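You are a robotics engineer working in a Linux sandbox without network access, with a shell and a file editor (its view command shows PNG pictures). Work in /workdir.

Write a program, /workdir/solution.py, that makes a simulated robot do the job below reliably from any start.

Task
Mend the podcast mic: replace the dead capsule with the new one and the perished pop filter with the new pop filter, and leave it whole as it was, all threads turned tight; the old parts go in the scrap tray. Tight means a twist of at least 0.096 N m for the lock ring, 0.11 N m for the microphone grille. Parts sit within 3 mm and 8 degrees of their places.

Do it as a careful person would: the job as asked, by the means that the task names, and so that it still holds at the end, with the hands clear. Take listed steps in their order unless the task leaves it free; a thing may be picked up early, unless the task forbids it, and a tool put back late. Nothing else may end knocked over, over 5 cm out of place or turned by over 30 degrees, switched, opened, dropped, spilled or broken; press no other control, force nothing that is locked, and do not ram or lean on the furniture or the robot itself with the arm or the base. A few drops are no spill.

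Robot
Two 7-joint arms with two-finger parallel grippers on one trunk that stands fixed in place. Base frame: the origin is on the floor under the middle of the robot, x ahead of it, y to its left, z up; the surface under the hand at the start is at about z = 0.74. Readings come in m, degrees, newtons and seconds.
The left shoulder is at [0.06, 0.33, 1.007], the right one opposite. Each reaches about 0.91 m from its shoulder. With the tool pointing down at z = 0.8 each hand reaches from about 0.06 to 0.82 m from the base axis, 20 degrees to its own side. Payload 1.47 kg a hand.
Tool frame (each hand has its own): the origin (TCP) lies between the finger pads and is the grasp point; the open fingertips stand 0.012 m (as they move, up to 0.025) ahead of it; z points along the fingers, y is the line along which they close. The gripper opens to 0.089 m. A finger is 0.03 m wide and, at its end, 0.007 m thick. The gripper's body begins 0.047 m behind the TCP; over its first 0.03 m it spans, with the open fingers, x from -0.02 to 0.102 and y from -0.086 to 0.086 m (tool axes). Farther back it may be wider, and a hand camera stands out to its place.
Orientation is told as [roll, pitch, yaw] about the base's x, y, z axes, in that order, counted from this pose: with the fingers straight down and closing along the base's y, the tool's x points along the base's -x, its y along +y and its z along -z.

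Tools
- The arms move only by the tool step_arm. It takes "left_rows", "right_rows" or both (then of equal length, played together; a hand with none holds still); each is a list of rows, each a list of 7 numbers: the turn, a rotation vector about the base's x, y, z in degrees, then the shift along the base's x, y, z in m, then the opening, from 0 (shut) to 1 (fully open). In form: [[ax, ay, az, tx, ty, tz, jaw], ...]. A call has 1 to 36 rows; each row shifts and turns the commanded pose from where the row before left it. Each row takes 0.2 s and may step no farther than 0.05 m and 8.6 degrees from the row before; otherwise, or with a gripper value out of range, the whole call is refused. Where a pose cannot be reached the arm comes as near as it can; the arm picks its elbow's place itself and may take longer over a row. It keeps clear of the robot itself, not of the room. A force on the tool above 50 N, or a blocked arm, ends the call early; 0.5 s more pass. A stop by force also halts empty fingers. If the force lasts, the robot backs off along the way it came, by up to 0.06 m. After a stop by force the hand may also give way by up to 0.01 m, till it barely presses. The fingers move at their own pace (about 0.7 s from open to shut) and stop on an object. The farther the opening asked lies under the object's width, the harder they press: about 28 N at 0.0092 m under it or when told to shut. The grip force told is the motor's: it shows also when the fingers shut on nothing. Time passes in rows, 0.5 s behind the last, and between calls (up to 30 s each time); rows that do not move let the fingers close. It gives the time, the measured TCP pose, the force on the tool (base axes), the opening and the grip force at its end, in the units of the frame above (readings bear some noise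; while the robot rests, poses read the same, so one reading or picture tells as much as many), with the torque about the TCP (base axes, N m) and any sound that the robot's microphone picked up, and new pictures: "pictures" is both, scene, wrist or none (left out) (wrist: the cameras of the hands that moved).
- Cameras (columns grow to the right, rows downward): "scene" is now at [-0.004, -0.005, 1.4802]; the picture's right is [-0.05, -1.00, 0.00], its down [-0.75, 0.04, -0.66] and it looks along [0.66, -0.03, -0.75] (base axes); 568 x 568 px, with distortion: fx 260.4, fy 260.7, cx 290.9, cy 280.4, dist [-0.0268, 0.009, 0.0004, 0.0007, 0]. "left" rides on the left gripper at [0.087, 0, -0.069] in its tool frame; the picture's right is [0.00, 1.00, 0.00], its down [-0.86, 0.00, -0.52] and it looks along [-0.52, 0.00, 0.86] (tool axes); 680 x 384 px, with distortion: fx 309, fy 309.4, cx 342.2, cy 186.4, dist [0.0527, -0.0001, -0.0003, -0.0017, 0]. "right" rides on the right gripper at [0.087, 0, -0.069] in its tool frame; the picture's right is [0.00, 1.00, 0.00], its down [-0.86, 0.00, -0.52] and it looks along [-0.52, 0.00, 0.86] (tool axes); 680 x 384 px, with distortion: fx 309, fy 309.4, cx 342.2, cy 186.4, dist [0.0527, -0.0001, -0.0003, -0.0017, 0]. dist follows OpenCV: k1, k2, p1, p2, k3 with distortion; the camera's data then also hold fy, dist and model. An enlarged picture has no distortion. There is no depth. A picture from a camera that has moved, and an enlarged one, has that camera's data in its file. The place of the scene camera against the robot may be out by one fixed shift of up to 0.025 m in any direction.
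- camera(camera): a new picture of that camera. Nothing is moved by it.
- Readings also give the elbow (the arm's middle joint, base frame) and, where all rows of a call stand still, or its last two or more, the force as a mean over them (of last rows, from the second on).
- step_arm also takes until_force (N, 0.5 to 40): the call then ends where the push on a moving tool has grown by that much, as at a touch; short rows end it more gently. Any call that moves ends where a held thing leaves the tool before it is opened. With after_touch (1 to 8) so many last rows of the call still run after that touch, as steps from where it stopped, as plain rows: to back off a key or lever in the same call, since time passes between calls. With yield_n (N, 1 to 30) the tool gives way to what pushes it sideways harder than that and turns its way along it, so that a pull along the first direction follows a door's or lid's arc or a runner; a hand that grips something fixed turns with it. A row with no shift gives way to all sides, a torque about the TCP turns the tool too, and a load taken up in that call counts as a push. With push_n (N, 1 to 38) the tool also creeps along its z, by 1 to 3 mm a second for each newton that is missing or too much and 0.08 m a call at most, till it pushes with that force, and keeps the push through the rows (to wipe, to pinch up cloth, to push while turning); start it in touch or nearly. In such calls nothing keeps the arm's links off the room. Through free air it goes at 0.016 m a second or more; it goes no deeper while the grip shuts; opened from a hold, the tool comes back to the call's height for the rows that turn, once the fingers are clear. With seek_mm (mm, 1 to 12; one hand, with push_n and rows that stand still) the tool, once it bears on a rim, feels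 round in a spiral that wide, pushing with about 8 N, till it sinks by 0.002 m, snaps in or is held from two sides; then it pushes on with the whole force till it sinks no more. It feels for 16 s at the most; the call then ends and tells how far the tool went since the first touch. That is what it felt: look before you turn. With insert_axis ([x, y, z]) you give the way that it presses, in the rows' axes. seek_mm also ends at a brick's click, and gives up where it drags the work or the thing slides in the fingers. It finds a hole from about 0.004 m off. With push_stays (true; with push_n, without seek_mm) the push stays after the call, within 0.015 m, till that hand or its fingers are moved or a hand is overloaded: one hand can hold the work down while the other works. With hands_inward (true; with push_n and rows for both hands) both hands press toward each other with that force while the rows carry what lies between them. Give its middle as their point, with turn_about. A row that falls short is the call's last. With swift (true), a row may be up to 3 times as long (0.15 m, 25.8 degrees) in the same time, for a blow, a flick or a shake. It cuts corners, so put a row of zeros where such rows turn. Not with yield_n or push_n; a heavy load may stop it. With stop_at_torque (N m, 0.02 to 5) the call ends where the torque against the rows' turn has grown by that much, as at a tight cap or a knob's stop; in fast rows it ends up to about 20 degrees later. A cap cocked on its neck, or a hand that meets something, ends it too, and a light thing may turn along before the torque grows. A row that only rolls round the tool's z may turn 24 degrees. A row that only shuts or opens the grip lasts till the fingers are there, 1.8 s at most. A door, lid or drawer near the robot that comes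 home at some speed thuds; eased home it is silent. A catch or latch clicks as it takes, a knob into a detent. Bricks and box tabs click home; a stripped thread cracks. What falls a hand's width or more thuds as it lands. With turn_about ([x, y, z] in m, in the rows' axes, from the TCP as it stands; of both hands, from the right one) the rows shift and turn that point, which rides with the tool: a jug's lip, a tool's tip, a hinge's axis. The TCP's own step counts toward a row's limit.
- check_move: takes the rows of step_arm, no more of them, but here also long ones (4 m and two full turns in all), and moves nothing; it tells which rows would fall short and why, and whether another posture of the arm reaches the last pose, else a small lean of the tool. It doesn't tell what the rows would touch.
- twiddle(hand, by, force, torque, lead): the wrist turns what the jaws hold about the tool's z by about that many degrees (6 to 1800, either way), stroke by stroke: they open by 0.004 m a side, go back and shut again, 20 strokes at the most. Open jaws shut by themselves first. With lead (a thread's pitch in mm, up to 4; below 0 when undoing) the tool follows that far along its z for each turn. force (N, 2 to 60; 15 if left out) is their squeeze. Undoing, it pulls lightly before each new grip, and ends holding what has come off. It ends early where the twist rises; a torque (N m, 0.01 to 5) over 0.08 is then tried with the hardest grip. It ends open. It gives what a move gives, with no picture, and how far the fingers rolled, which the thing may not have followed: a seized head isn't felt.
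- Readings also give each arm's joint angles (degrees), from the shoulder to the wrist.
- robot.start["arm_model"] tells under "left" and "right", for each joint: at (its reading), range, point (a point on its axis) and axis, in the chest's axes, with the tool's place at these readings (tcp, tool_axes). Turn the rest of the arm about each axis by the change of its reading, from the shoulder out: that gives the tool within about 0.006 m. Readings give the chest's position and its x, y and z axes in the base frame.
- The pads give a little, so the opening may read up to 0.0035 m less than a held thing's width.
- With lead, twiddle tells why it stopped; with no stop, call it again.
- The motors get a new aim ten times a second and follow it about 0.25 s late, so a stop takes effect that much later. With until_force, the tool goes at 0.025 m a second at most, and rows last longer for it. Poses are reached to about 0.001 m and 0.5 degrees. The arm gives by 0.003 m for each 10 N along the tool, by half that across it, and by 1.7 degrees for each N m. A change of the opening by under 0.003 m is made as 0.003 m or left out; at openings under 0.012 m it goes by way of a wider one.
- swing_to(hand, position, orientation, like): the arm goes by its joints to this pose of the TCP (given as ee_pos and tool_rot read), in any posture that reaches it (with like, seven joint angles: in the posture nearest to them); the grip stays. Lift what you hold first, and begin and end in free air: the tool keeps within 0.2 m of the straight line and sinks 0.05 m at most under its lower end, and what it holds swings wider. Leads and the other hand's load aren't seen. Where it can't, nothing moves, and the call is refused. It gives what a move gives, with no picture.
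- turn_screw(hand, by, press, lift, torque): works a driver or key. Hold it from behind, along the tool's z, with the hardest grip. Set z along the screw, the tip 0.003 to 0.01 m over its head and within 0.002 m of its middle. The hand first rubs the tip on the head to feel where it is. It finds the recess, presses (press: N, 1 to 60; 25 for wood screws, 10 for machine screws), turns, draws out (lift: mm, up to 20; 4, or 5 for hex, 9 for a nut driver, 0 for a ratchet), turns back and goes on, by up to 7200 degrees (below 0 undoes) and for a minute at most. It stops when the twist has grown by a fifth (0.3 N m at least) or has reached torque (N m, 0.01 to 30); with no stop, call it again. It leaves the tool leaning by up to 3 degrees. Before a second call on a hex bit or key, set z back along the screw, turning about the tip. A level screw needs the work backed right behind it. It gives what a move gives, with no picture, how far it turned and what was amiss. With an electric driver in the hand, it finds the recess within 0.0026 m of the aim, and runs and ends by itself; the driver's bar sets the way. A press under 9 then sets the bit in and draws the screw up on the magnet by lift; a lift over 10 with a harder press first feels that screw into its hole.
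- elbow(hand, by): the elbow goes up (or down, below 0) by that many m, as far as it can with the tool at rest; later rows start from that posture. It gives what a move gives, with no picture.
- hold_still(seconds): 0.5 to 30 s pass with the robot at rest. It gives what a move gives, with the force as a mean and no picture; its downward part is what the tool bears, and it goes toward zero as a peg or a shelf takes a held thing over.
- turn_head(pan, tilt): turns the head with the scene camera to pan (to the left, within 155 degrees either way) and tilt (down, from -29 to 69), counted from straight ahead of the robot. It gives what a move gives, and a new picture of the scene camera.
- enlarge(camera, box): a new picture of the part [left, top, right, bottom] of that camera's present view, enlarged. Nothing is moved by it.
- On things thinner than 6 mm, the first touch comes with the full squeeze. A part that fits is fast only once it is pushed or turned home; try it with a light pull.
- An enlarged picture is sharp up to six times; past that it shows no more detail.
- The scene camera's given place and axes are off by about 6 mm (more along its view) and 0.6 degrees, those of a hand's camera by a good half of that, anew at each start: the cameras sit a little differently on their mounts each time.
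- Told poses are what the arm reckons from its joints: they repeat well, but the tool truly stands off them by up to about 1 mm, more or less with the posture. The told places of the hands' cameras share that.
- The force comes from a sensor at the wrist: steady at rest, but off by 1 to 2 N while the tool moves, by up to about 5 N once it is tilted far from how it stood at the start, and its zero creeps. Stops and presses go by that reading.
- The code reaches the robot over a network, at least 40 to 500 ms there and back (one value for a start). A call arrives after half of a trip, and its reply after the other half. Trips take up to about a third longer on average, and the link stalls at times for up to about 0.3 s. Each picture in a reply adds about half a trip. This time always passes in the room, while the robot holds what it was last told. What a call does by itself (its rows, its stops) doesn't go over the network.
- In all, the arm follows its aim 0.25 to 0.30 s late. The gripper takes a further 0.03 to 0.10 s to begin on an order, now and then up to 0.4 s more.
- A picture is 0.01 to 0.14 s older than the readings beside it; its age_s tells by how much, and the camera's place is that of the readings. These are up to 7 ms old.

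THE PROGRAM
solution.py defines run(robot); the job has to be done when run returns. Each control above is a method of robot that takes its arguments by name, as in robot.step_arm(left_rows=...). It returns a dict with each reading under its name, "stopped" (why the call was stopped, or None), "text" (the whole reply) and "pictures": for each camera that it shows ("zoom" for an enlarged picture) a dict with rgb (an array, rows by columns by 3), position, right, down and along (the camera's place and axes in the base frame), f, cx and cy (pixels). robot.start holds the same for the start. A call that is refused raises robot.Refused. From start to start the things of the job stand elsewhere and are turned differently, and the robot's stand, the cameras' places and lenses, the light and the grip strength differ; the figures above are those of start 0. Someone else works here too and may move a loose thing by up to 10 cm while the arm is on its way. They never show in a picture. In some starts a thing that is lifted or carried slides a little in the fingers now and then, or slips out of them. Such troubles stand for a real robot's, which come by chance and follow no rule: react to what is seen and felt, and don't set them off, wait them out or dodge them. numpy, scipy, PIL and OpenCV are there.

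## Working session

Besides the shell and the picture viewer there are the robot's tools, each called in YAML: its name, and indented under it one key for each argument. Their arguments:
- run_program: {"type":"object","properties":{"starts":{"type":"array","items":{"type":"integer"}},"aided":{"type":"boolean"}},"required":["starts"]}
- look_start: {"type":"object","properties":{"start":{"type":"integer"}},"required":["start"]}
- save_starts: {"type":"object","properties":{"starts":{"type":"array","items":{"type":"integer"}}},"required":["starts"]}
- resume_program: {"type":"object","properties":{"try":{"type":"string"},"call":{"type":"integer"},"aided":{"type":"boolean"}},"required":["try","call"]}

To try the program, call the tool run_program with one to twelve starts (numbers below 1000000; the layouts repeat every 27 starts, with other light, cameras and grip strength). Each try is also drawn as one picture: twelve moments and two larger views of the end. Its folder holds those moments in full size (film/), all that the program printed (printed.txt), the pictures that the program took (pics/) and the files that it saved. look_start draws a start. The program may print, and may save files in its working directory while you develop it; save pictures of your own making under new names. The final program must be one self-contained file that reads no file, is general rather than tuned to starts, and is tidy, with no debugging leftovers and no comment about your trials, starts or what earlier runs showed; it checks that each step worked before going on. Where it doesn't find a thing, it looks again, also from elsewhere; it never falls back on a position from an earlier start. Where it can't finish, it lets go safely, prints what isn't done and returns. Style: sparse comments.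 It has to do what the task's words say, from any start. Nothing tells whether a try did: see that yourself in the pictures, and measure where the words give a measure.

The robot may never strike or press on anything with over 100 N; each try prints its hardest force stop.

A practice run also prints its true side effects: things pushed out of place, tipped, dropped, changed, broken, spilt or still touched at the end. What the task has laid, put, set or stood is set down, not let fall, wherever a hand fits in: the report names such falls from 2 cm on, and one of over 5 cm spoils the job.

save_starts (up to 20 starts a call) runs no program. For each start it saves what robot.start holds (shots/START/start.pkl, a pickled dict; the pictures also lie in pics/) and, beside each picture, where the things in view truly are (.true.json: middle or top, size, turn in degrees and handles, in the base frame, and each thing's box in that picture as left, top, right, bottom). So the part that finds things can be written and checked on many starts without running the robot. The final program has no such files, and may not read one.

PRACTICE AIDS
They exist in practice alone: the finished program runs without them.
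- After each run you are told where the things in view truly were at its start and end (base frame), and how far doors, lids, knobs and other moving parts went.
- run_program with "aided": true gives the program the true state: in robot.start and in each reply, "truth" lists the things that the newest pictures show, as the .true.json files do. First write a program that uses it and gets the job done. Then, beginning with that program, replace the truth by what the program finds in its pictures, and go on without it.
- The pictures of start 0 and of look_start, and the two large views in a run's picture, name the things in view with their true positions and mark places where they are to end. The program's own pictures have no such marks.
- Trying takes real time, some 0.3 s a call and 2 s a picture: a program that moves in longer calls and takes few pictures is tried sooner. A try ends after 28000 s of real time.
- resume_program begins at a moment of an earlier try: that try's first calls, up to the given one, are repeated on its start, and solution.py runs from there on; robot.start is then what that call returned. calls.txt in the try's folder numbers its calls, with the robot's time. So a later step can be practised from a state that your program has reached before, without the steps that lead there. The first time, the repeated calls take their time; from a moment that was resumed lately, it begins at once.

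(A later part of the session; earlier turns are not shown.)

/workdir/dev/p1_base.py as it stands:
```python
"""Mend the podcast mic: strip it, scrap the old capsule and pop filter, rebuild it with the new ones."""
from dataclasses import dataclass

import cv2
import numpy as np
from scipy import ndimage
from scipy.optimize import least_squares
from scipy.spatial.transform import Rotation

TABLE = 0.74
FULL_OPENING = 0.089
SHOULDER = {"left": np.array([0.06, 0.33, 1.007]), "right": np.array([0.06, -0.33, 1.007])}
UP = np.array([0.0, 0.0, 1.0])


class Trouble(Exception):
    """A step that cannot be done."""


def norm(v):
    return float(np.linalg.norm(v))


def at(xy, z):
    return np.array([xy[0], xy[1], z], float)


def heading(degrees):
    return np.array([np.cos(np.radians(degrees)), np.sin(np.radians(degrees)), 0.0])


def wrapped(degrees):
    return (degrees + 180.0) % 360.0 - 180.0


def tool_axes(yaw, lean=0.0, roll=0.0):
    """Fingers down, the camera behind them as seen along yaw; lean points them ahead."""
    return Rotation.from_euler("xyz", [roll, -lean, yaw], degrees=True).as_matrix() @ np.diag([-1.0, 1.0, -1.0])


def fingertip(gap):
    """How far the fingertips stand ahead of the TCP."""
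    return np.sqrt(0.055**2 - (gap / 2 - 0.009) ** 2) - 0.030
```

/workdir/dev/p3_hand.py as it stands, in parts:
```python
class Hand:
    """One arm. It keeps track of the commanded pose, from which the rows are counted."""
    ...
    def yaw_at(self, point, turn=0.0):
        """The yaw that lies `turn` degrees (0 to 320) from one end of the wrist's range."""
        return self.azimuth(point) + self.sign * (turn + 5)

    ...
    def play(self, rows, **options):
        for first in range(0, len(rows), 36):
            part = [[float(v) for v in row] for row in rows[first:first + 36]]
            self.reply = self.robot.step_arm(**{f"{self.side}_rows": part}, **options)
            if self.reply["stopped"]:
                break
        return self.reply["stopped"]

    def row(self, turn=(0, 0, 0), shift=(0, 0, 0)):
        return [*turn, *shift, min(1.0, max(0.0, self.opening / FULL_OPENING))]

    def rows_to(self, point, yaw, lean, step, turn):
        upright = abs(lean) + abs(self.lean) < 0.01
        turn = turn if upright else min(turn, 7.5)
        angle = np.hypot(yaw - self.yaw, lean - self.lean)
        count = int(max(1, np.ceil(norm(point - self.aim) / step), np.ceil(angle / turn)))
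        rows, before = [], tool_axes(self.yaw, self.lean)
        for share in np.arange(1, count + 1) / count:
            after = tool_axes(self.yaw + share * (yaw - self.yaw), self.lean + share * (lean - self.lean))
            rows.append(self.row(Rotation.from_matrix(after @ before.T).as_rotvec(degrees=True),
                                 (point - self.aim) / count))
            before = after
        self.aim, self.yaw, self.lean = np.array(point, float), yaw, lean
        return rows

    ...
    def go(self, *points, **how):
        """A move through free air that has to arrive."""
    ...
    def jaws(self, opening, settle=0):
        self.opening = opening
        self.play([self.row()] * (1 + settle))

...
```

```bash
cd /workdir; cat runs/022_start7/printed.txt | grep -v extra | head -120; python3 -c "
import pickle
for s in (1,5,7):
    D=pickle.load(open(f'runs/022_start{s}/data.pkl','rb'))
    print(s,len(D),[d['tag'] for d in D])
print({k:(v if k!='rgb' else v.shape) for k,v in D[0]['pic'].items()})
print(D[0]['truth'])
"; tail -30 runs/022_start7/calls.txt
```

```text
hand right [ 0.55  -0.037] 0.11086299313495829
{'cap': array([ 0.41, -0.04]), 'relay': array([0.44, 0.05]), 'foam': array([ 0.48, -0.16]), 'grille': array([ 0.65, -0.14]), 'lock': array([ 0.39, -0.13]), 'damper': array([0.44, 0.14])}
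H 25.2 gripped foam off [ 0.6  0.5 -0. ] tilt 0 gap 0.0544 8.1 z 0.893
H 29.1 pulled foam off [-1.7  0.1 14.1] tilt 1 gap 0.0516 1.8 z 0.952
H 32.4 carried foam off [-6.1  1.9 17.2] tilt 15 gap 0.0516 1.8 z 0.952
  set foam 17.0
  grip off -0.8 [ 1.6 -1.8  2.3] 150.8
  grip off -5.8 [ 5.6  1.8 -0.1] 150.2
  grip off -2.9 [0.1 0.3 0.3] 151.1
  grip off -1.8 [-0.1  0.8 -0.1] 151.9
H 88.7 gripped grille off [ 0.4 -0.2  2. ] tilt 0 gap 0.0448 14.5 z 0.887
H 91.8 pulled grille off [0.3 0.3 2.4] tilt 0 gap 0.0448 14.6 z 0.945
H 94.3 carried grille off [ 1.  -0.4  1.9] tilt 0 gap 0.0448 14.8 z 0.945
  set grille 2.0
MIC MOVED [ 0.55  -0.037] [ 0.55  -0.04   0.795]
H 108.4 gripped old filter off [-0.1 -0.2 -0.6] tilt 0 gap 0.0336 11.0 z 0.893
H 110.6 pulled old filter off [ 0.6  0.2 -0. ] tilt 0 gap 0.0336 10.7 z 0.914
H 112.9 carried old filter off [1.  0.  0.2] tilt 0 gap 0.0336 11.1 z 0.915
  set old filter -0.2
  grip off 0.4 [-0.2  0.   2.7] 152.0
  grip off -1.3 [-0.2  0.1  0.5] 151.9
  grip off 1.5 [0.  0.5 0.3] 152.1
  grip off -0.9 [-0.2  0.8  0. ] 152.1
H 164.9 gripped lock off [-0.2 -0.   0.8] tilt 0 gap 0.0344 16.3 z 0.883
H 167.4 pulled lock off [-0.4 -0.4  1. ] tilt 0 gap 0.0344 16.9 z 0.915
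H 170.1 carried lock off [-0.1 -0.1  1.1] tilt 0 gap 0.0344 16.4 z 0.916
  set lock 0.5
H 186.0 gripped damper off [0.9 0.3 0.1] tilt 0 gap 0.0276 17.3 z 0.879
H 188.5 pulled damper off [ 0.2  0.5 -0.2] tilt 0 gap 0.0276 16.2 z 0.913
Traceback (most recent call last):
  File "solution.py", line 319, in run
    for n in('lock','damper'): strip(W,n); setdown(W,n,S[n])
                                           ~~~~~~~^^^^^^^^^^
  File "solution.py", line 244, in setdown
    h.go(at(xy,top),yaw=h.yaw_at(at(xy,0)),lean=lean); inhand('carried',h,n,False)
    ~~~~^^^^^^^^^^^^^^^^^^^^^^^^^^^^^^^^^^^^^^^^^^^^^
  File "solution.py", line 158, in go
    raise Trouble(f"the {self.side} hand did not get to {np.round(goal, 3)}")
<run_path>.Trouble: the right hand did not get to [0.44  0.14  0.913]
FAILED 192.6 Trouble('the right hand did not get to [0.44  0.14  0.913]')
1 19 ['survey', 'survey', 'survey', 'survey', 'scene', 'calib', 'calib zoom', 'calib', 'calib zoom', 'calib', 'calib zoom', 'mic foam', 'mic foam zoom', 'gripped foam', 'gripped foam zoom', 'pulled foam', 'pulled foam zoom', 'end', 'end']
5 27 ['survey', 'survey', 'survey', 'survey', 'scene', 'calib', 'calib zoom', 'calib', 'calib zoom', 'calib', 'calib zoom', 'mic foam', 'mic foam zoom', 'gripped foam', 'gripped foam zoom', 'pulled foam', 'pulled foam zoom', 'carried foam', 'parked foam', 'mic grille', 'mic grille zoom', 'gripped grille', 'gripped grille zoom', 'pulled grille', 'pulled grille zoom', 'end', 'end']
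7 51 ['survey', 'survey', 'survey', 'survey', 'scene', 'calib', 'calib zoom', 'calib', 'calib zoom', 'calib', 'calib zoom', 'mic foam', 'mic foam zoom', 'gripped foam', 'gripped foam zoom', 'pulled foam', 'pulled foam zoom', 'carried foam', 'parked foam', 'mic grille', 'mic grille zoom', 'gripped grille', 'gripped grille zoom', 'pulled grille', 'pulled grille zoom', 'carried grille', 'parked grille', 'mic old filter', 'mic old filter zoom', 'gripped old filter', 'gripped old filter zoom', 'pulled old filter', 'pulled old filter zoom', 'carried old filter', 'parked old filter', 'mic lock', 'mic lock zoom', 'gripped lock', 'gripped lock zoom', 'pulled lock', 'pulled lock zoom', 'carried lock', 'parked lock', 'mic damper', 'mic damper zoom', 'gripped damper', 'gripped damper zoom', 'pulled damper', 'pulled damper zoom', 'end', 'end']
{'position': array([0.3123, 0.1404, 1.1   ]), 'right': array([-0.002 ,  1.    , -0.0017]), 'down': array([0.8549, 0.0026, 0.5187]), 'along': array([ 5.187e-01, -5.000e-04, -8.549e-01]), 'f': 309.0, 'cx': 342.2, 'cy': 186.4, 'fy': 309.4, 'dist': array([ 0.0527, -0.0001, -0.0003, -0.0017,  0.    ]), 'model': 'radial', 'age_s': 0.088, 'rgb': (384, 680, 3)}
{'podcast mic': {'name': 'podcast mic', 'centre': [0.55, -0.037, 0.795], 'size': [0.132, 0.132, 0.11], 'yaw': -31.0, 'tilt': 0, 'foot_top_z': [0.74, 0.85]}, 'new capsule': {'name': 'new capsule', 'centre': [0.541, -0.384, 0.765], 'size': [0.028, 0.028, 0.038], 'yaw': 51.0, 'tilt': 0, 'foot_top_z': [0.746, 0.784]}, 'new pop filter': {'name': 'new pop filter', 'centre': [0.63, -0.312, 0.755], 'size': [0.036, 0.036, 0.018], 'yaw': 66.0, 'tilt': 0, 'foot_top_z': [0.746, 0.764]}, 'foam windshield': {'name': 'foam windshield', 'centre': [0.55, -0.037, 0.875], 'size': [0.058, 0.056, 0.057], 'yaw': -31.0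, 'tilt': 0, 'foot_top_z': [0.846, 0.903]}, 'microphone grille': {'name': 'microphone grille', 'centre': [0.55, -0.037, 0.86], 'size': [0.047, 0.047, 0.067], 'yaw': -31.0, 'tilt': 0, 'foot_top_z': [0.826, 0.893]}, 'scrap': {'name': 'scrap', 'top': [0.563, 0.213, 0.744], 'size': [0.144, 0.114], 'yaw': -69.0}, 'scrap tray': {'name': 'scrap tray', 'centre': [0.563, 0.213, 0.752], 'size': [0.15, 0.12, 0.025], 'yaw': -69.0, 'tilt': 0, 'foot_top_z': [0.74, 0.765]}, 'spares board': {'name': 'spares board', 'centre': [0.612, -0.35, 0.745], 'size': [0.32, 0.17, 0.011], 'yaw': -105.0, 'tilt': 0, 'foot_top_z': [0.74, 0.751]}}
103 158.2 s step_arm
104 160.1 s step_arm
105 163.5 s step_arm
106 164.9 s step_arm
107 165.1 s camera
108 165.5 s enlarge
109 167.4 s step_arm
110 167.6 s camera
111 168.0 s enlarge
112 170.1 s step_arm
113 170.3 s camera
114 172.8 s step_arm
115 174.8 s step_arm
116 175.9 s step_arm
117 178.3 s step_arm
118 178.6 s camera
119 181.3 s step_arm
120 181.5 s camera
121 182.0 s enlarge
122 184.0 s step_arm
123 186.0 s step_arm
124 186.2 s camera
125 186.6 s enlarge
126 188.5 s step_arm
127 188.7 s camera
128 189.1 s enlarge
129 191.4 s step_arm
130 192.6 s step_arm
131 192.9 s camera
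132 193.2 s camera
```

View /workdir/runs/022_start7/film.png

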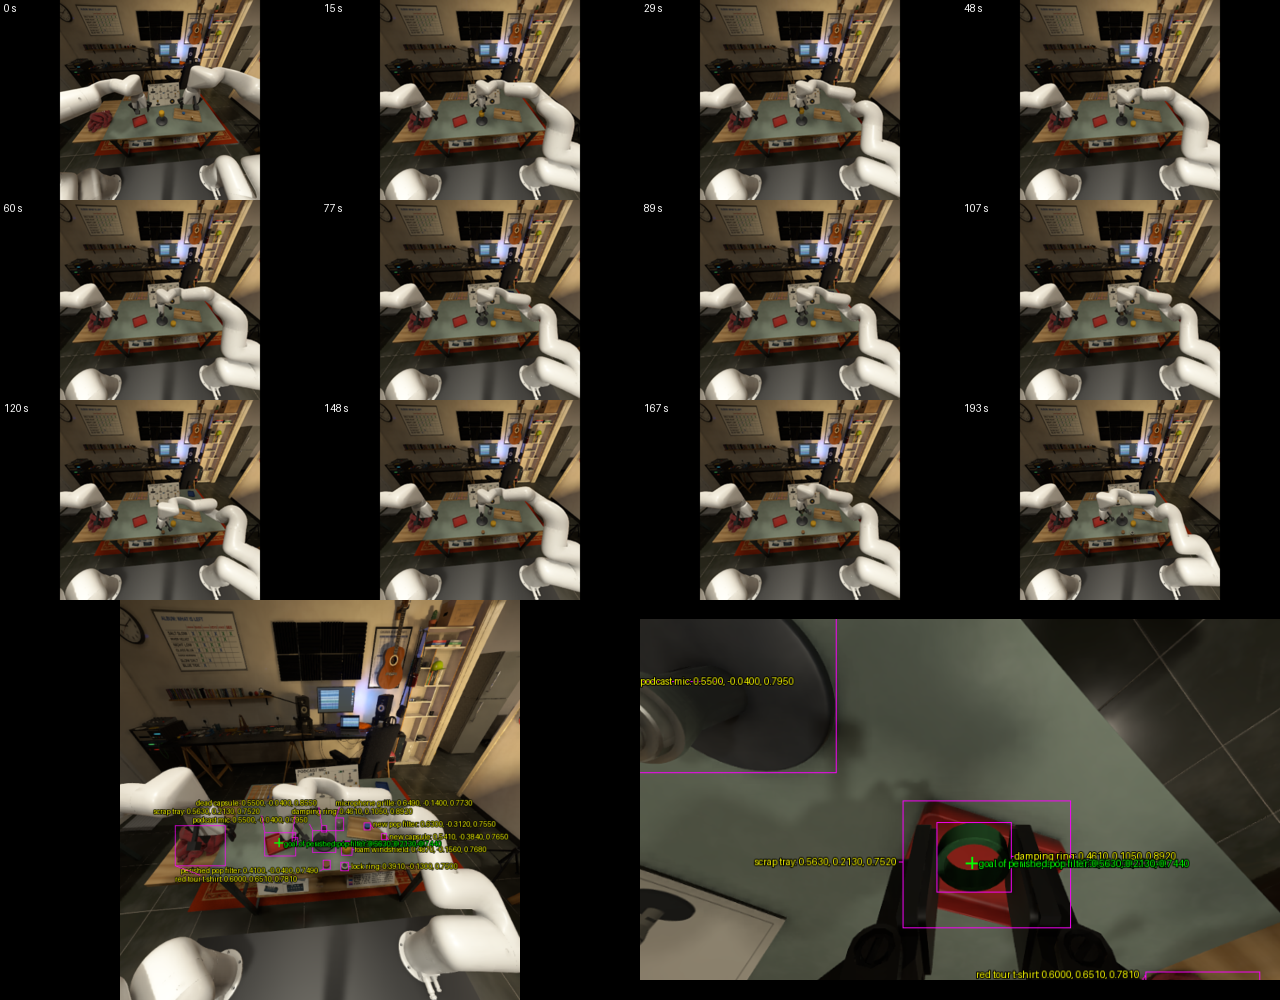

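```bash
cd /workdir; cat > dev/dsheet.py <<'EOF'
import sys,pickle,re
from PIL import Image,ImageDraw
D=pickle.load(open(sys.argv[1],'rb')); pat=sys.argv[2]
cols=int(sys.argv[3]) if len(sys.argv)>3 else 3; w=int(sys.argv[4]) if len(sys.argv)>4 else 520
S=[(i,d) for i,d in enumerate(D) if re.search(pat,d['tag'])]
ims=[Image.fromarray(d['pic']['rgb']) for i,d in S]
ims=[i.resize((w,int(i.height*w/i.width))) for i in ims]
h=max(i.height for i in ims)
W=Image.new('RGB',(w*min(cols,len(ims)),h*((len(ims)+cols-1)//cols)))
for k,(im,(i,d)) in enumerate(zip(ims,S)):
    ImageDraw.Draw(im).text((4,4),'%d %s'%(i,d['tag']),fill=(255,255,0)); W.paste(im,(w*(k%cols),h*(k//cols)))
W.save('/workdir/pics/a.png'); print(len(S),W.size)
EOF
python3 dev/dsheet.py runs/022_start7/data.pkl 'survey|calib' 3 600; cp pics/a.png pics/b.png;  python3 dev/dsheet.py runs/022_start7/data.pkl '^(mic|gripped|pulled).*zoom' 4 450
```

```text
10 (1800, 1356)
15 (1800, 1016)
```

View /workdir/pics/b.png

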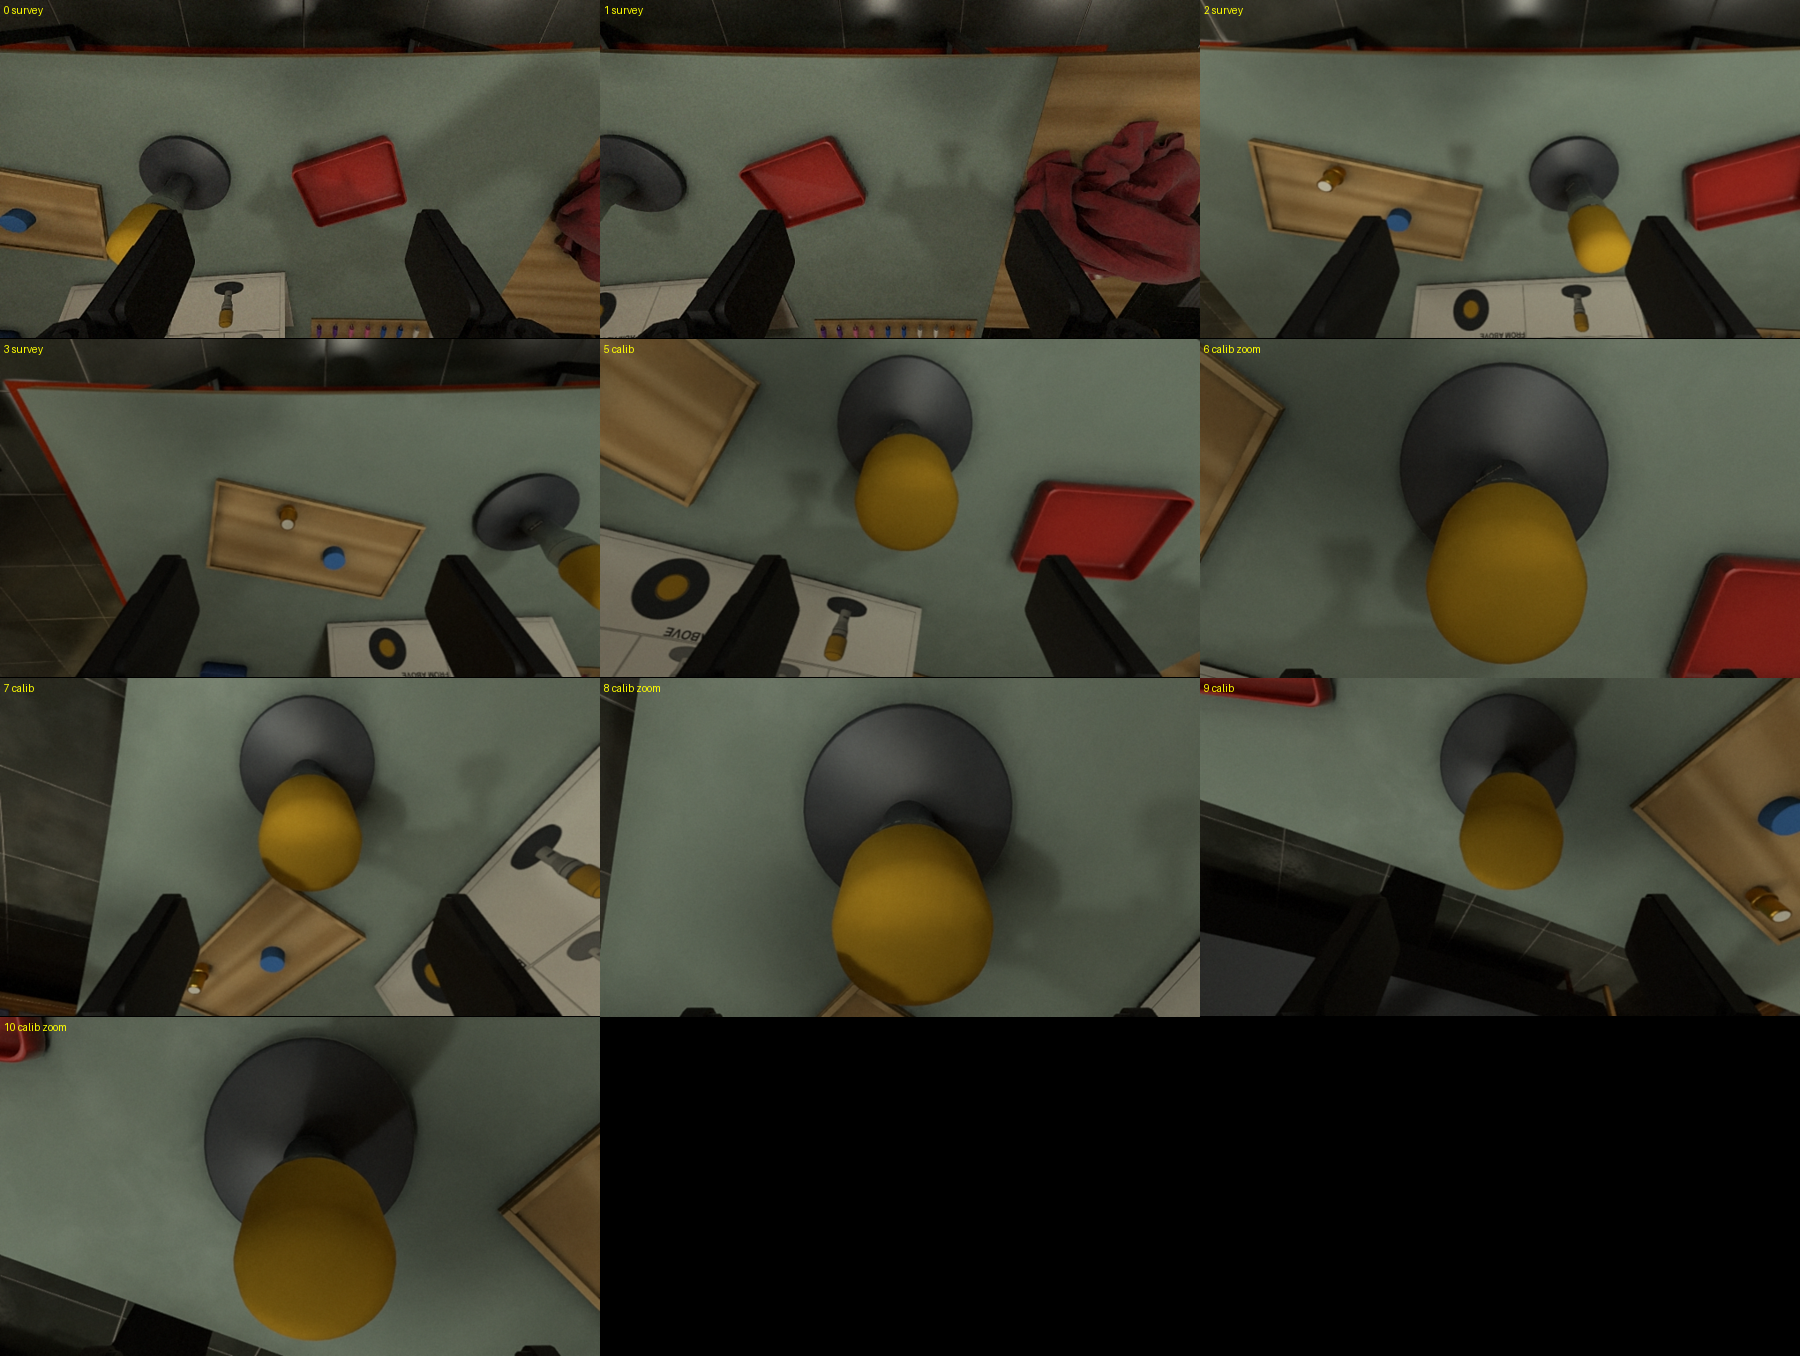

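View /workdir/pics/a.png

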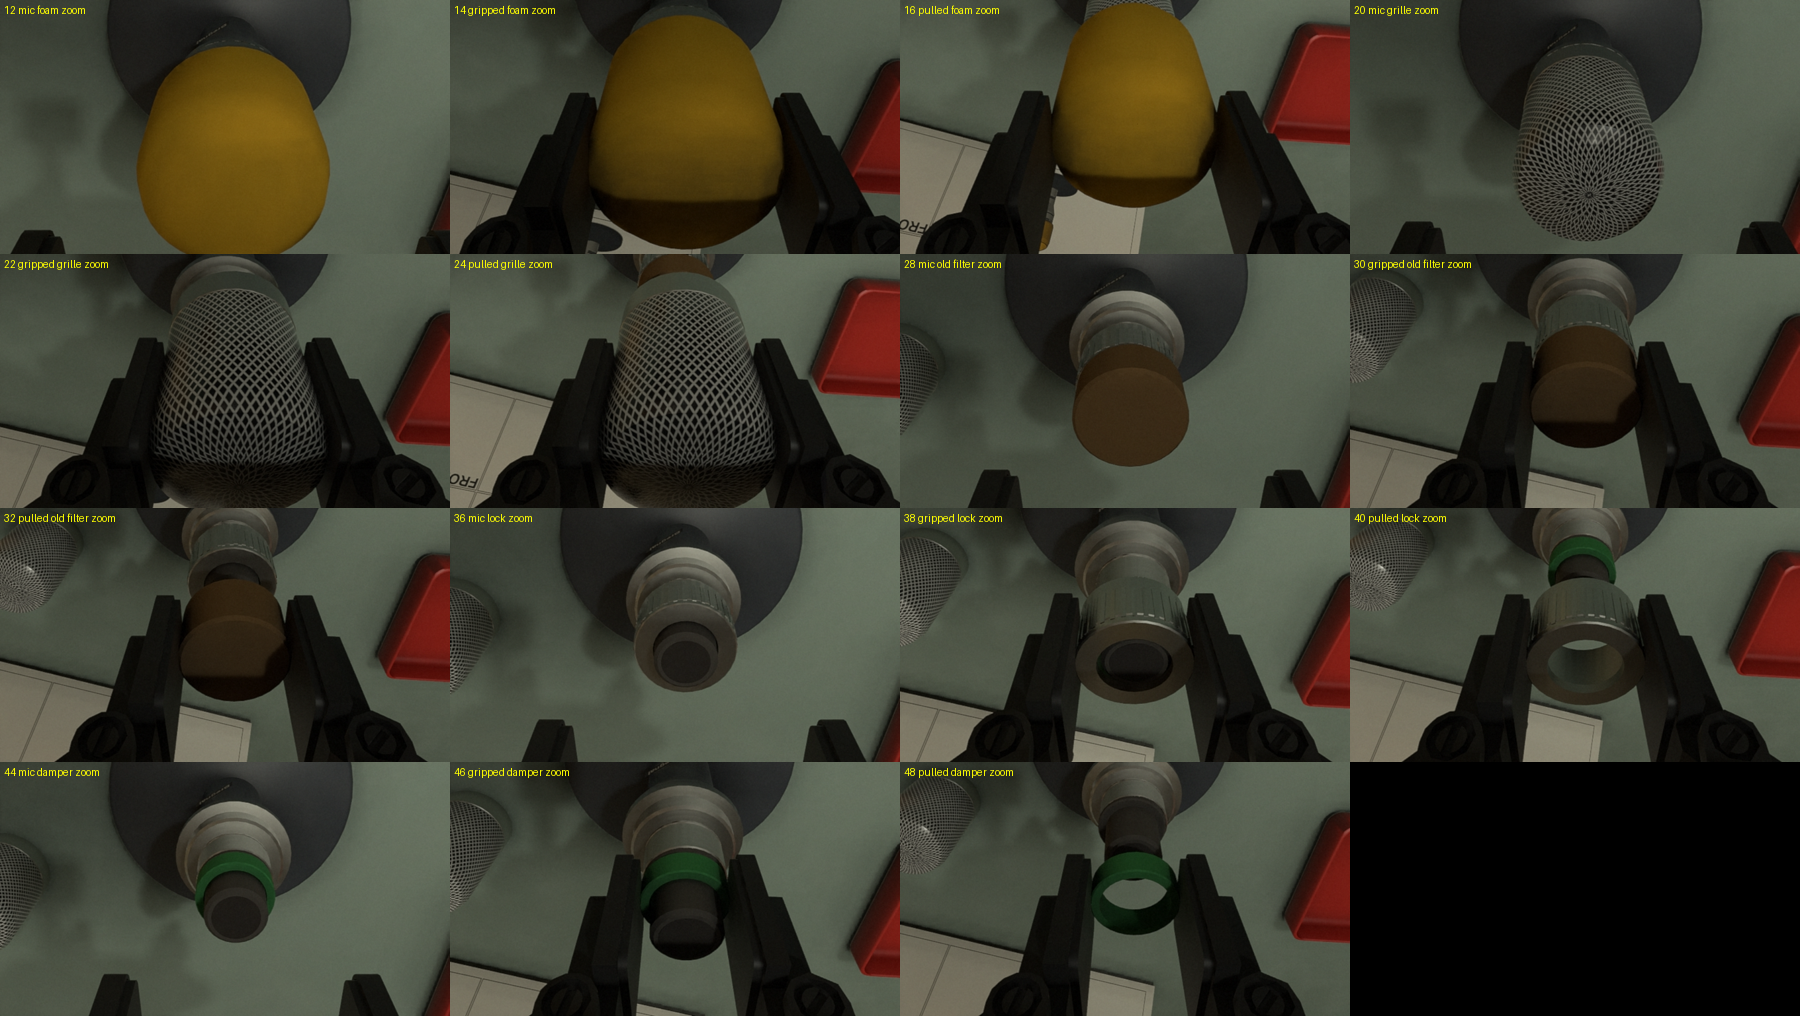

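```bash
cd /workdir; cat > dev/debug.py <<'EOF'


# ---- debug layer ----
import pickle as _pickle, sys as _sys, time as _time, traceback as _tb, builtins as _b
class Spy:
    def __init__(s, robot):
        s.r = robot; s.start = robot.start; s.Refused = robot.Refused; s.truth = {}; s.now = {}; s.data = []; s.n = 0
        s.log = open('log.txt', 'w'); s.t = 0; s.last = robot.start; s.up('start', {}, robot.start); s.cpu = _time.process_time()
    def note(s, *a):
        s.log.write('# ' + ' '.join(str(np.round(x, 4).tolist()) if isinstance(x, (np.ndarray, float)) else str(x) for x in a) + '\n'); s.log.flush()
    def where(s):
        f = _sys._getframe(2); names = []
        while f:
            if f.f_code.co_name not in ('<lambda>', 'call', 'run', '_run', '<module>', 'play', 'up') and 'solution' in f.f_code.co_filename: names.append(f.f_code.co_name)
            f = f.f_back
        return '<'.join(names[:6])
    def up(s, name, k, r):
        t = r.get('truth')
        if t is not None:
            s.now = {x['name']: x for x in (t['things'] if isinstance(t, dict) else t)}; s.truth.update(s.now)
        s.t = r.get('t', s.t); s.last = {**s.last, **{a: b for a, b in r.items() if a != 'pictures'}}
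        side = 'left' if 'left_rows' in k or k.get('hand') == 'left' or k.get('camera') == 'left' else 'right'
        d = ''
        for key, v in k.items():
            if key.endswith('_rows'):
                a = np.array(v); d += ' n%d turn%s shift%s jaw%.4f' % (len(a), np.round(a[:, :3].sum(0), 1).tolist(), np.round(a[:, 3:6].sum(0) * 1000, 1).tolist(), a[-1, 6] * 0.089)
            elif key not in ('hand', 'camera'): d += ' %s=%s' % (key, v)
        L = s.last; g = lambda n: L.get(side + '_' + n)
        line = '%d %.1f %s %s%s' % (s.n, s.t, name, side[0].upper(), d)
        if name not in ('camera', 'enlarge'):
            line += ' -> p%s r%s F%s M%s gap%s g%s j%s' % (g('ee_pos'), g('tool_rot'), g('ft_force'), g('moment'), g('finger_gap'), g('gripper_force'), [round(x) for x in g('joint angles')])
        if r.get('stopped'): line += ' STOP ' + str(r['stopped'])
        extra = {a: r[a] for a in r if a not in s.start and 'joints allow' not in a and 'mean' not in a and not any(w in a for w in ('taken', 'times'))}
        if extra and name != 'start': line += ' EXTRA ' + str(extra)
        for cam, p in (r.get('pictures') or {}).items():
            line += ' pic%d' % len(s.data)
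            s.data.append(dict(tag=s.where() + ' ' + cam, pic=p, truth=dict(s.now), all=dict(s.truth), side=side, pos=np.array(g('ee_pos')), rot=np.array(g('tool_rot')), gap=g('finger_gap'), t=s.t, call=s.n))
        s.log.write(line.replace(', ', ',') + ' @' + s.where() + '\n'); s.log.flush(); s.n += 1
        return r
    def __getattr__(s, n):
        def call(**k): return s.up(n, k, getattr(s.r, n)(**k))
        return call
    def save(s):
        for d in s.data:
            d['pic'] = {**d['pic'], 'rgb': cv2.imencode('.png', d['pic']['rgb'])[1]}
        _pickle.dump(s.data, open('data.pkl', 'wb'))
_run = run
def run(robot):
    global SPY
    SPY = Spy(robot)
    try:
        _run(SPY)
    except Exception:
        print(_tb.format_exc()[-1500:]); SPY.note(_tb.format_exc())
    print('t %.0f calls %d cpu %.0f' % (SPY.t, SPY.n, _time.process_time() - SPY.cpu)); SPY.save()
EOF
cat > dev/load.py <<'EOF'
import pickle,glob,cv2,numpy as np
def load(run):
    f=run if run.endswith('.pkl') else sorted(glob.glob('/workdir/runs/%s*/data.pkl'%run))[-1]
    D=pickle.load(open(f,'rb'))
    for d in D:
        if d['pic']['rgb'].ndim<3: d['pic']['rgb']=cv2.imdecode(d['pic']['rgb'],1)
    return D
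EOF
sed -i "s/^D=pickle.load(open(sys.argv\[1\],'rb'))/from load import load\nD=load(sys.argv[1])/" dev/dsheet.py
cat dev/p1_base.py dev/p3_hand.py > solution.py; cat >> solution.py <<'EOF'


def run(robot):
    h=Hand(robot,'right'); m=np.array([0.55,-0.037])
    def raw(turn=(0,0,0),shift=(0,0,0),n=1,still=0):
        h.play([h.row(np.array(turn)/n,np.array(shift)/n)]*n+[h.row()]*still)
    h.go(at(m,0.97),yaw=h.yaw_at(m,305),settle=1)
    for k in range(2):
        raw((0,0,305),(0,0,0.00085),13); raw(); h.jaws(0.057); raw((0,0,-305),(0,0,0),13); raw(); h.jaws(0.039)
    raw((0,0,305),(0,0,0),26); raw(); raw((0,0,-305),(0,0,0),26); raw()
    raw((0,0,305),(0,0,0),13,2);raw((0,0,-305),(0,0,0),13,2)
    for k in range(4): raw((0,0,76),(0,0,0),4)
    for k in range(4): raw((0,0,-76),(0,0,0),4)
    for k in range(6): raw((0,0,0),(0.0003,0,0),1,1)
    for k in range(6): raw((0,0,0),(0,0.0007,0),1,1)
    for k in range(4): raw((0,0,0),(0,0,0.01),1,0); raw((0,0,0),(0,0,-0.01),1,0)
EOF
cat dev/debug.py >> solution.py
```

```text
(no output)
```

run_program:
  starts: [7,1]
  aided: true

```text
start 7: the program ran to its end; ended at 0 s after 1 calls; force stops 0; side effects: none; picture: runs/023_start7/film.png
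truly, at the start (base frame, m): podcast mic middle [0.55, -0.037, 0.795], turned -31.0 degrees; new capsule middle [0.541, -0.384, 0.765], turned 51.0 degrees; new pop filter middle [0.63, -0.312, 0.755], turned 66.0 degrees; foam windshield middle [0.55, -0.037, 0.875], turned -31.0 degrees; microphone grille middle [0.55, -0.037, 0.86], turned -31.0 degrees; scrap top [0.563, 0.213, 0.744], turned -69.0 degrees; scrap tray middle [0.563, 0.213, 0.752], turned -69.0 degrees; spares board middle [0.612, -0.35, 0.745], turned -105.0 degrees
truly, at the end (base frame, m): podcast mic middle [0.55, -0.037, 0.795], turned -31.0 degrees; new capsule middle [0.541, -0.384, 0.765], turned 51.0 degrees; new pop filter middle [0.63, -0.312, 0.755], turned 66.0 degrees; foam windshield middle [0.55, -0.037, 0.875], turned -31.0 degrees; microphone grille middle [0.55, -0.037, 0.86], turned -31.0 degrees; scrap top [0.563, 0.213, 0.744], turned -69.0 degrees; scrap tray middle [0.563, 0.213, 0.752], turned -69.0 degrees; spares board middle [0.612, -0.35, 0.745], turned -105.0 degrees
Traceback (most recent call last):
  File "solution.py", line 238, in run
    _run(SPY)
    ~~~~^^^^^
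  File "solution.py", line 177, in run
    h.go(at(m,0.97),yaw=h.yaw_at(m,305),settle=1)
    ~~~~^^^^^^^^^^^^^^^^^^^^^^^^^^^^^^^^^^^^^^^^^
  File "solution.py", line 154, in go
    stopped = self.move(*points, **how)
  File "solution.py", line 136, in move
    stopped = self.play(rows + [self.row()] * settle, **options)
  File "solution.py", line 98, in play
    self.reply = self.robot.step_arm(**{f"{self.side}_rows": part}, **options)
                 ~~~~~~~~~~~~~~~~~~~^^^^^^^^^^^^^^^^^^^^^^^^^^^^^^^^^^^^^^^^^^
  File "solution.py", line 227, in call
    def call(**k): return s.up(n, k, getattr(s.r, n)(**k))
                                     ~~~~~~~~~~~~~~~^^^^^
Refused: row 1 steps farther than a row can; nothing moved

t 0 calls 1 cpu 0

start 1: the program ran to its end; ended at 0 s after 1 calls; force stops 0; side effects: none; picture: runs/023_start1/film.png
truly, at the start (base frame, m): podcast mic middle [0.619, 0.098, 0.795], turned -51.0 degrees; new capsule middle [0.586, -0.088, 0.765], turned -32.0 degrees; new pop filter middle [0.535, -0.211, 0.755], turned 72.0 degrees; foam windshield middle [0.619, 0.098, 0.875], turned -51.0 degrees; microphone grille middle [0.619, 0.098, 0.86], turned -51.0 degrees; scrap top [0.531, 0.336, 0.744], turned -70.0 degrees; spares board middle [0.559, -0.231, 0.745], turned -89.0 degrees; scrap tray middle [0.531, 0.336, 0.752], turned -70.0 degrees
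truly, at the end (base frame, m): podcast mic middle [0.619, 0.098, 0.795], turned -51.0 degrees; new capsule middle [0.586, -0.088, 0.765], turned -32.0 degrees; new pop filter middle [0.535, -0.211, 0.755], turned 72.0 degrees; foam windshield middle [0.619, 0.098, 0.875], turned -51.0 degrees; microphone grille middle [0.619, 0.098, 0.86], turned -51.0 degrees; scrap top [0.531, 0.336, 0.744], turned -70.0 degrees; spares board middle [0.559, -0.231, 0.745], turned -89.0 degrees; scrap tray middle [0.531, 0.336, 0.752], turned -70.0 degrees
Traceback (most recent call last):
  File "solution.py", line 238, in run
    _run(SPY)
    ~~~~^^^^^
  File "solution.py", line 177, in run
    h.go(at(m,0.97),yaw=h.yaw_at(m,305),settle=1)
    ~~~~^^^^^^^^^^^^^^^^^^^^^^^^^^^^^^^^^^^^^^^^^
  File "solution.py", line 154, in go
    stopped = self.move(*points, **how)
  File "solution.py", line 136, in move
    stopped = self.play(rows + [self.row()] * settle, **options)
  File "solution.py", line 98, in play
    self.reply = self.robot.step_arm(**{f"{self.side}_rows": part}, **options)
                 ~~~~~~~~~~~~~~~~~~~^^^^^^^^^^^^^^^^^^^^^^^^^^^^^^^^^^^^^^^^^^
  File "solution.py", line 227, in call
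    def call(**k): return s.up(n, k, getattr(s.r, n)(**k))
                                     ~~~~~~~~~~~~~~~^^^^^
Refused: row 1 steps farther than a row can; nothing moved

t 0 calls 1 cpu 0
```

```bash
cd /workdir; cut -c1-230 runs/023_start7/log.txt | sed 's/step_arm//; s/ F\[.*gap/ gap/; s/@.*//'
```

```text
0 0.0 start R -> p[0.4047,-0.2247,1.1001] r[0.0,0.0,0.0] gap0.0888 g0.1 j[78,-35,-43,116,-23,91,-140] pic0 pic1 pic2 
# Traceback (most recent call last):
  File "solution.py", line 238, in run
    _run(SPY)
    ~~~~^^^^^
  File "solution.py", line 177, in run
    h.go(at(m,0.97),yaw=h.yaw_at(m,305),settle=1)
    ~~~~^^^^^^^^^^^^^^^^^^^^^^^^^^^^^^^^^^^^^^^^^
  File "solution.py", line 154, in go
    stopped = self.move(*points, **how)
  File "solution.py", line 136, in move
    stopped = self.play(rows + [self.row()] * settle, **options)
  File "solution.py", line 98, in play
    self.reply = self.robot.(**{f"{self.side}_rows": part}, **options)
                 ~~~~~~~~~~~~~~~~~~~^^^^^^^^^^^^^^^^^^^^^^^^^^^^^^^^^^^^^^^^^^
  File "solution.py", line 227, in call
    def call(**k): return s.up(n, k, getattr(s.r, n)(**k))
                                     ~~~~~~~~~~~~~~~^^^^^
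    return self._answer()
           ~~~~~~~~~~~~^^
Refused: row 1 steps farther than a row can; nothing moved
```

```bash
cd /workdir; sed -i 's/turn = turn if upright else min(turn, 7.5)/turn = turn if upright and norm(point - self.aim) < 0.004 else min(turn, 8.0)/' solution.py dev/p3_hand.py
```

```text
(no output)
```

run_program:
  starts: [7,1]
  aided: true

```text
start 7: the program ran to its end; ended at 87 s after 47 calls; force stops 0; side effects: none; picture: runs/024_start7/film.png
truly, at the start (base frame, m): podcast mic middle [0.55, -0.037, 0.795], turned -31.0 degrees; new capsule middle [0.541, -0.384, 0.765], turned 51.0 degrees; new pop filter middle [0.63, -0.312, 0.755], turned 66.0 degrees; foam windshield middle [0.55, -0.037, 0.875], turned -31.0 degrees; microphone grille middle [0.55, -0.037, 0.86], turned -31.0 degrees; scrap top [0.563, 0.213, 0.744], turned -69.0 degrees; scrap tray middle [0.563, 0.213, 0.752], turned -69.0 degrees; spares board middle [0.612, -0.35, 0.745], turned -105.0 degrees
truly, at the end (base frame, m): podcast mic middle [0.55, -0.037, 0.795], turned -31.0 degrees; new capsule middle [0.541, -0.384, 0.765], turned 51.0 degrees; new pop filter middle [0.63, -0.312, 0.755], turned 66.0 degrees; foam windshield middle [0.55, -0.037, 0.875], turned -31.0 degrees; microphone grille middle [0.55, -0.037, 0.86], turned -31.0 degrees; scrap top [0.563, 0.213, 0.744], turned -69.0 degrees; scrap tray middle [0.563, 0.213, 0.752], turned -69.0 degrees; microphone leaflet middle [0.893, -0.097, 0.873], turned -86.0 degrees; spares board middle [0.612, -0.35, 0.745], turned -105.0 degrees
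t 87 calls 48 cpu 0

start 1: the program ran to its end; ended at 90 s after 47 calls; force stops 0; side effects: none; picture: runs/024_start1/film.png
truly, at the start (base frame, m): podcast mic middle [0.619, 0.098, 0.795], turned -51.0 degrees; new capsule middle [0.586, -0.088, 0.765], turned -32.0 degrees; new pop filter middle [0.535, -0.211, 0.755], turned 72.0 degrees; foam windshield middle [0.619, 0.098, 0.875], turned -51.0 degrees; microphone grille middle [0.619, 0.098, 0.86], turned -51.0 degrees; scrap top [0.531, 0.336, 0.744], turned -70.0 degrees; spares board middle [0.559, -0.231, 0.745], turned -89.0 degrees; scrap tray middle [0.531, 0.336, 0.752], turned -70.0 degrees
truly, at the end (base frame, m): podcast mic middle [0.619, 0.098, 0.795], turned -51.0 degrees; new capsule middle [0.586, -0.088, 0.765], turned -32.0 degrees; new pop filter middle [0.535, -0.211, 0.755], turned 72.0 degrees; foam windshield middle [0.619, 0.098, 0.875], turned -51.0 degrees; microphone grille middle [0.619, 0.098, 0.86], turned -51.0 degrees; scrap top [0.531, 0.336, 0.744], turned -70.0 degrees; spares board middle [0.559, -0.231, 0.745], turned -89.0 degrees; microphone leaflet middle [0.836, -0.025, 0.873], turned -90.0 degrees; scrap tray middle [0.531, 0.336, 0.752], turned -70.0 degrees
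t 90 calls 48 cpu 0
```

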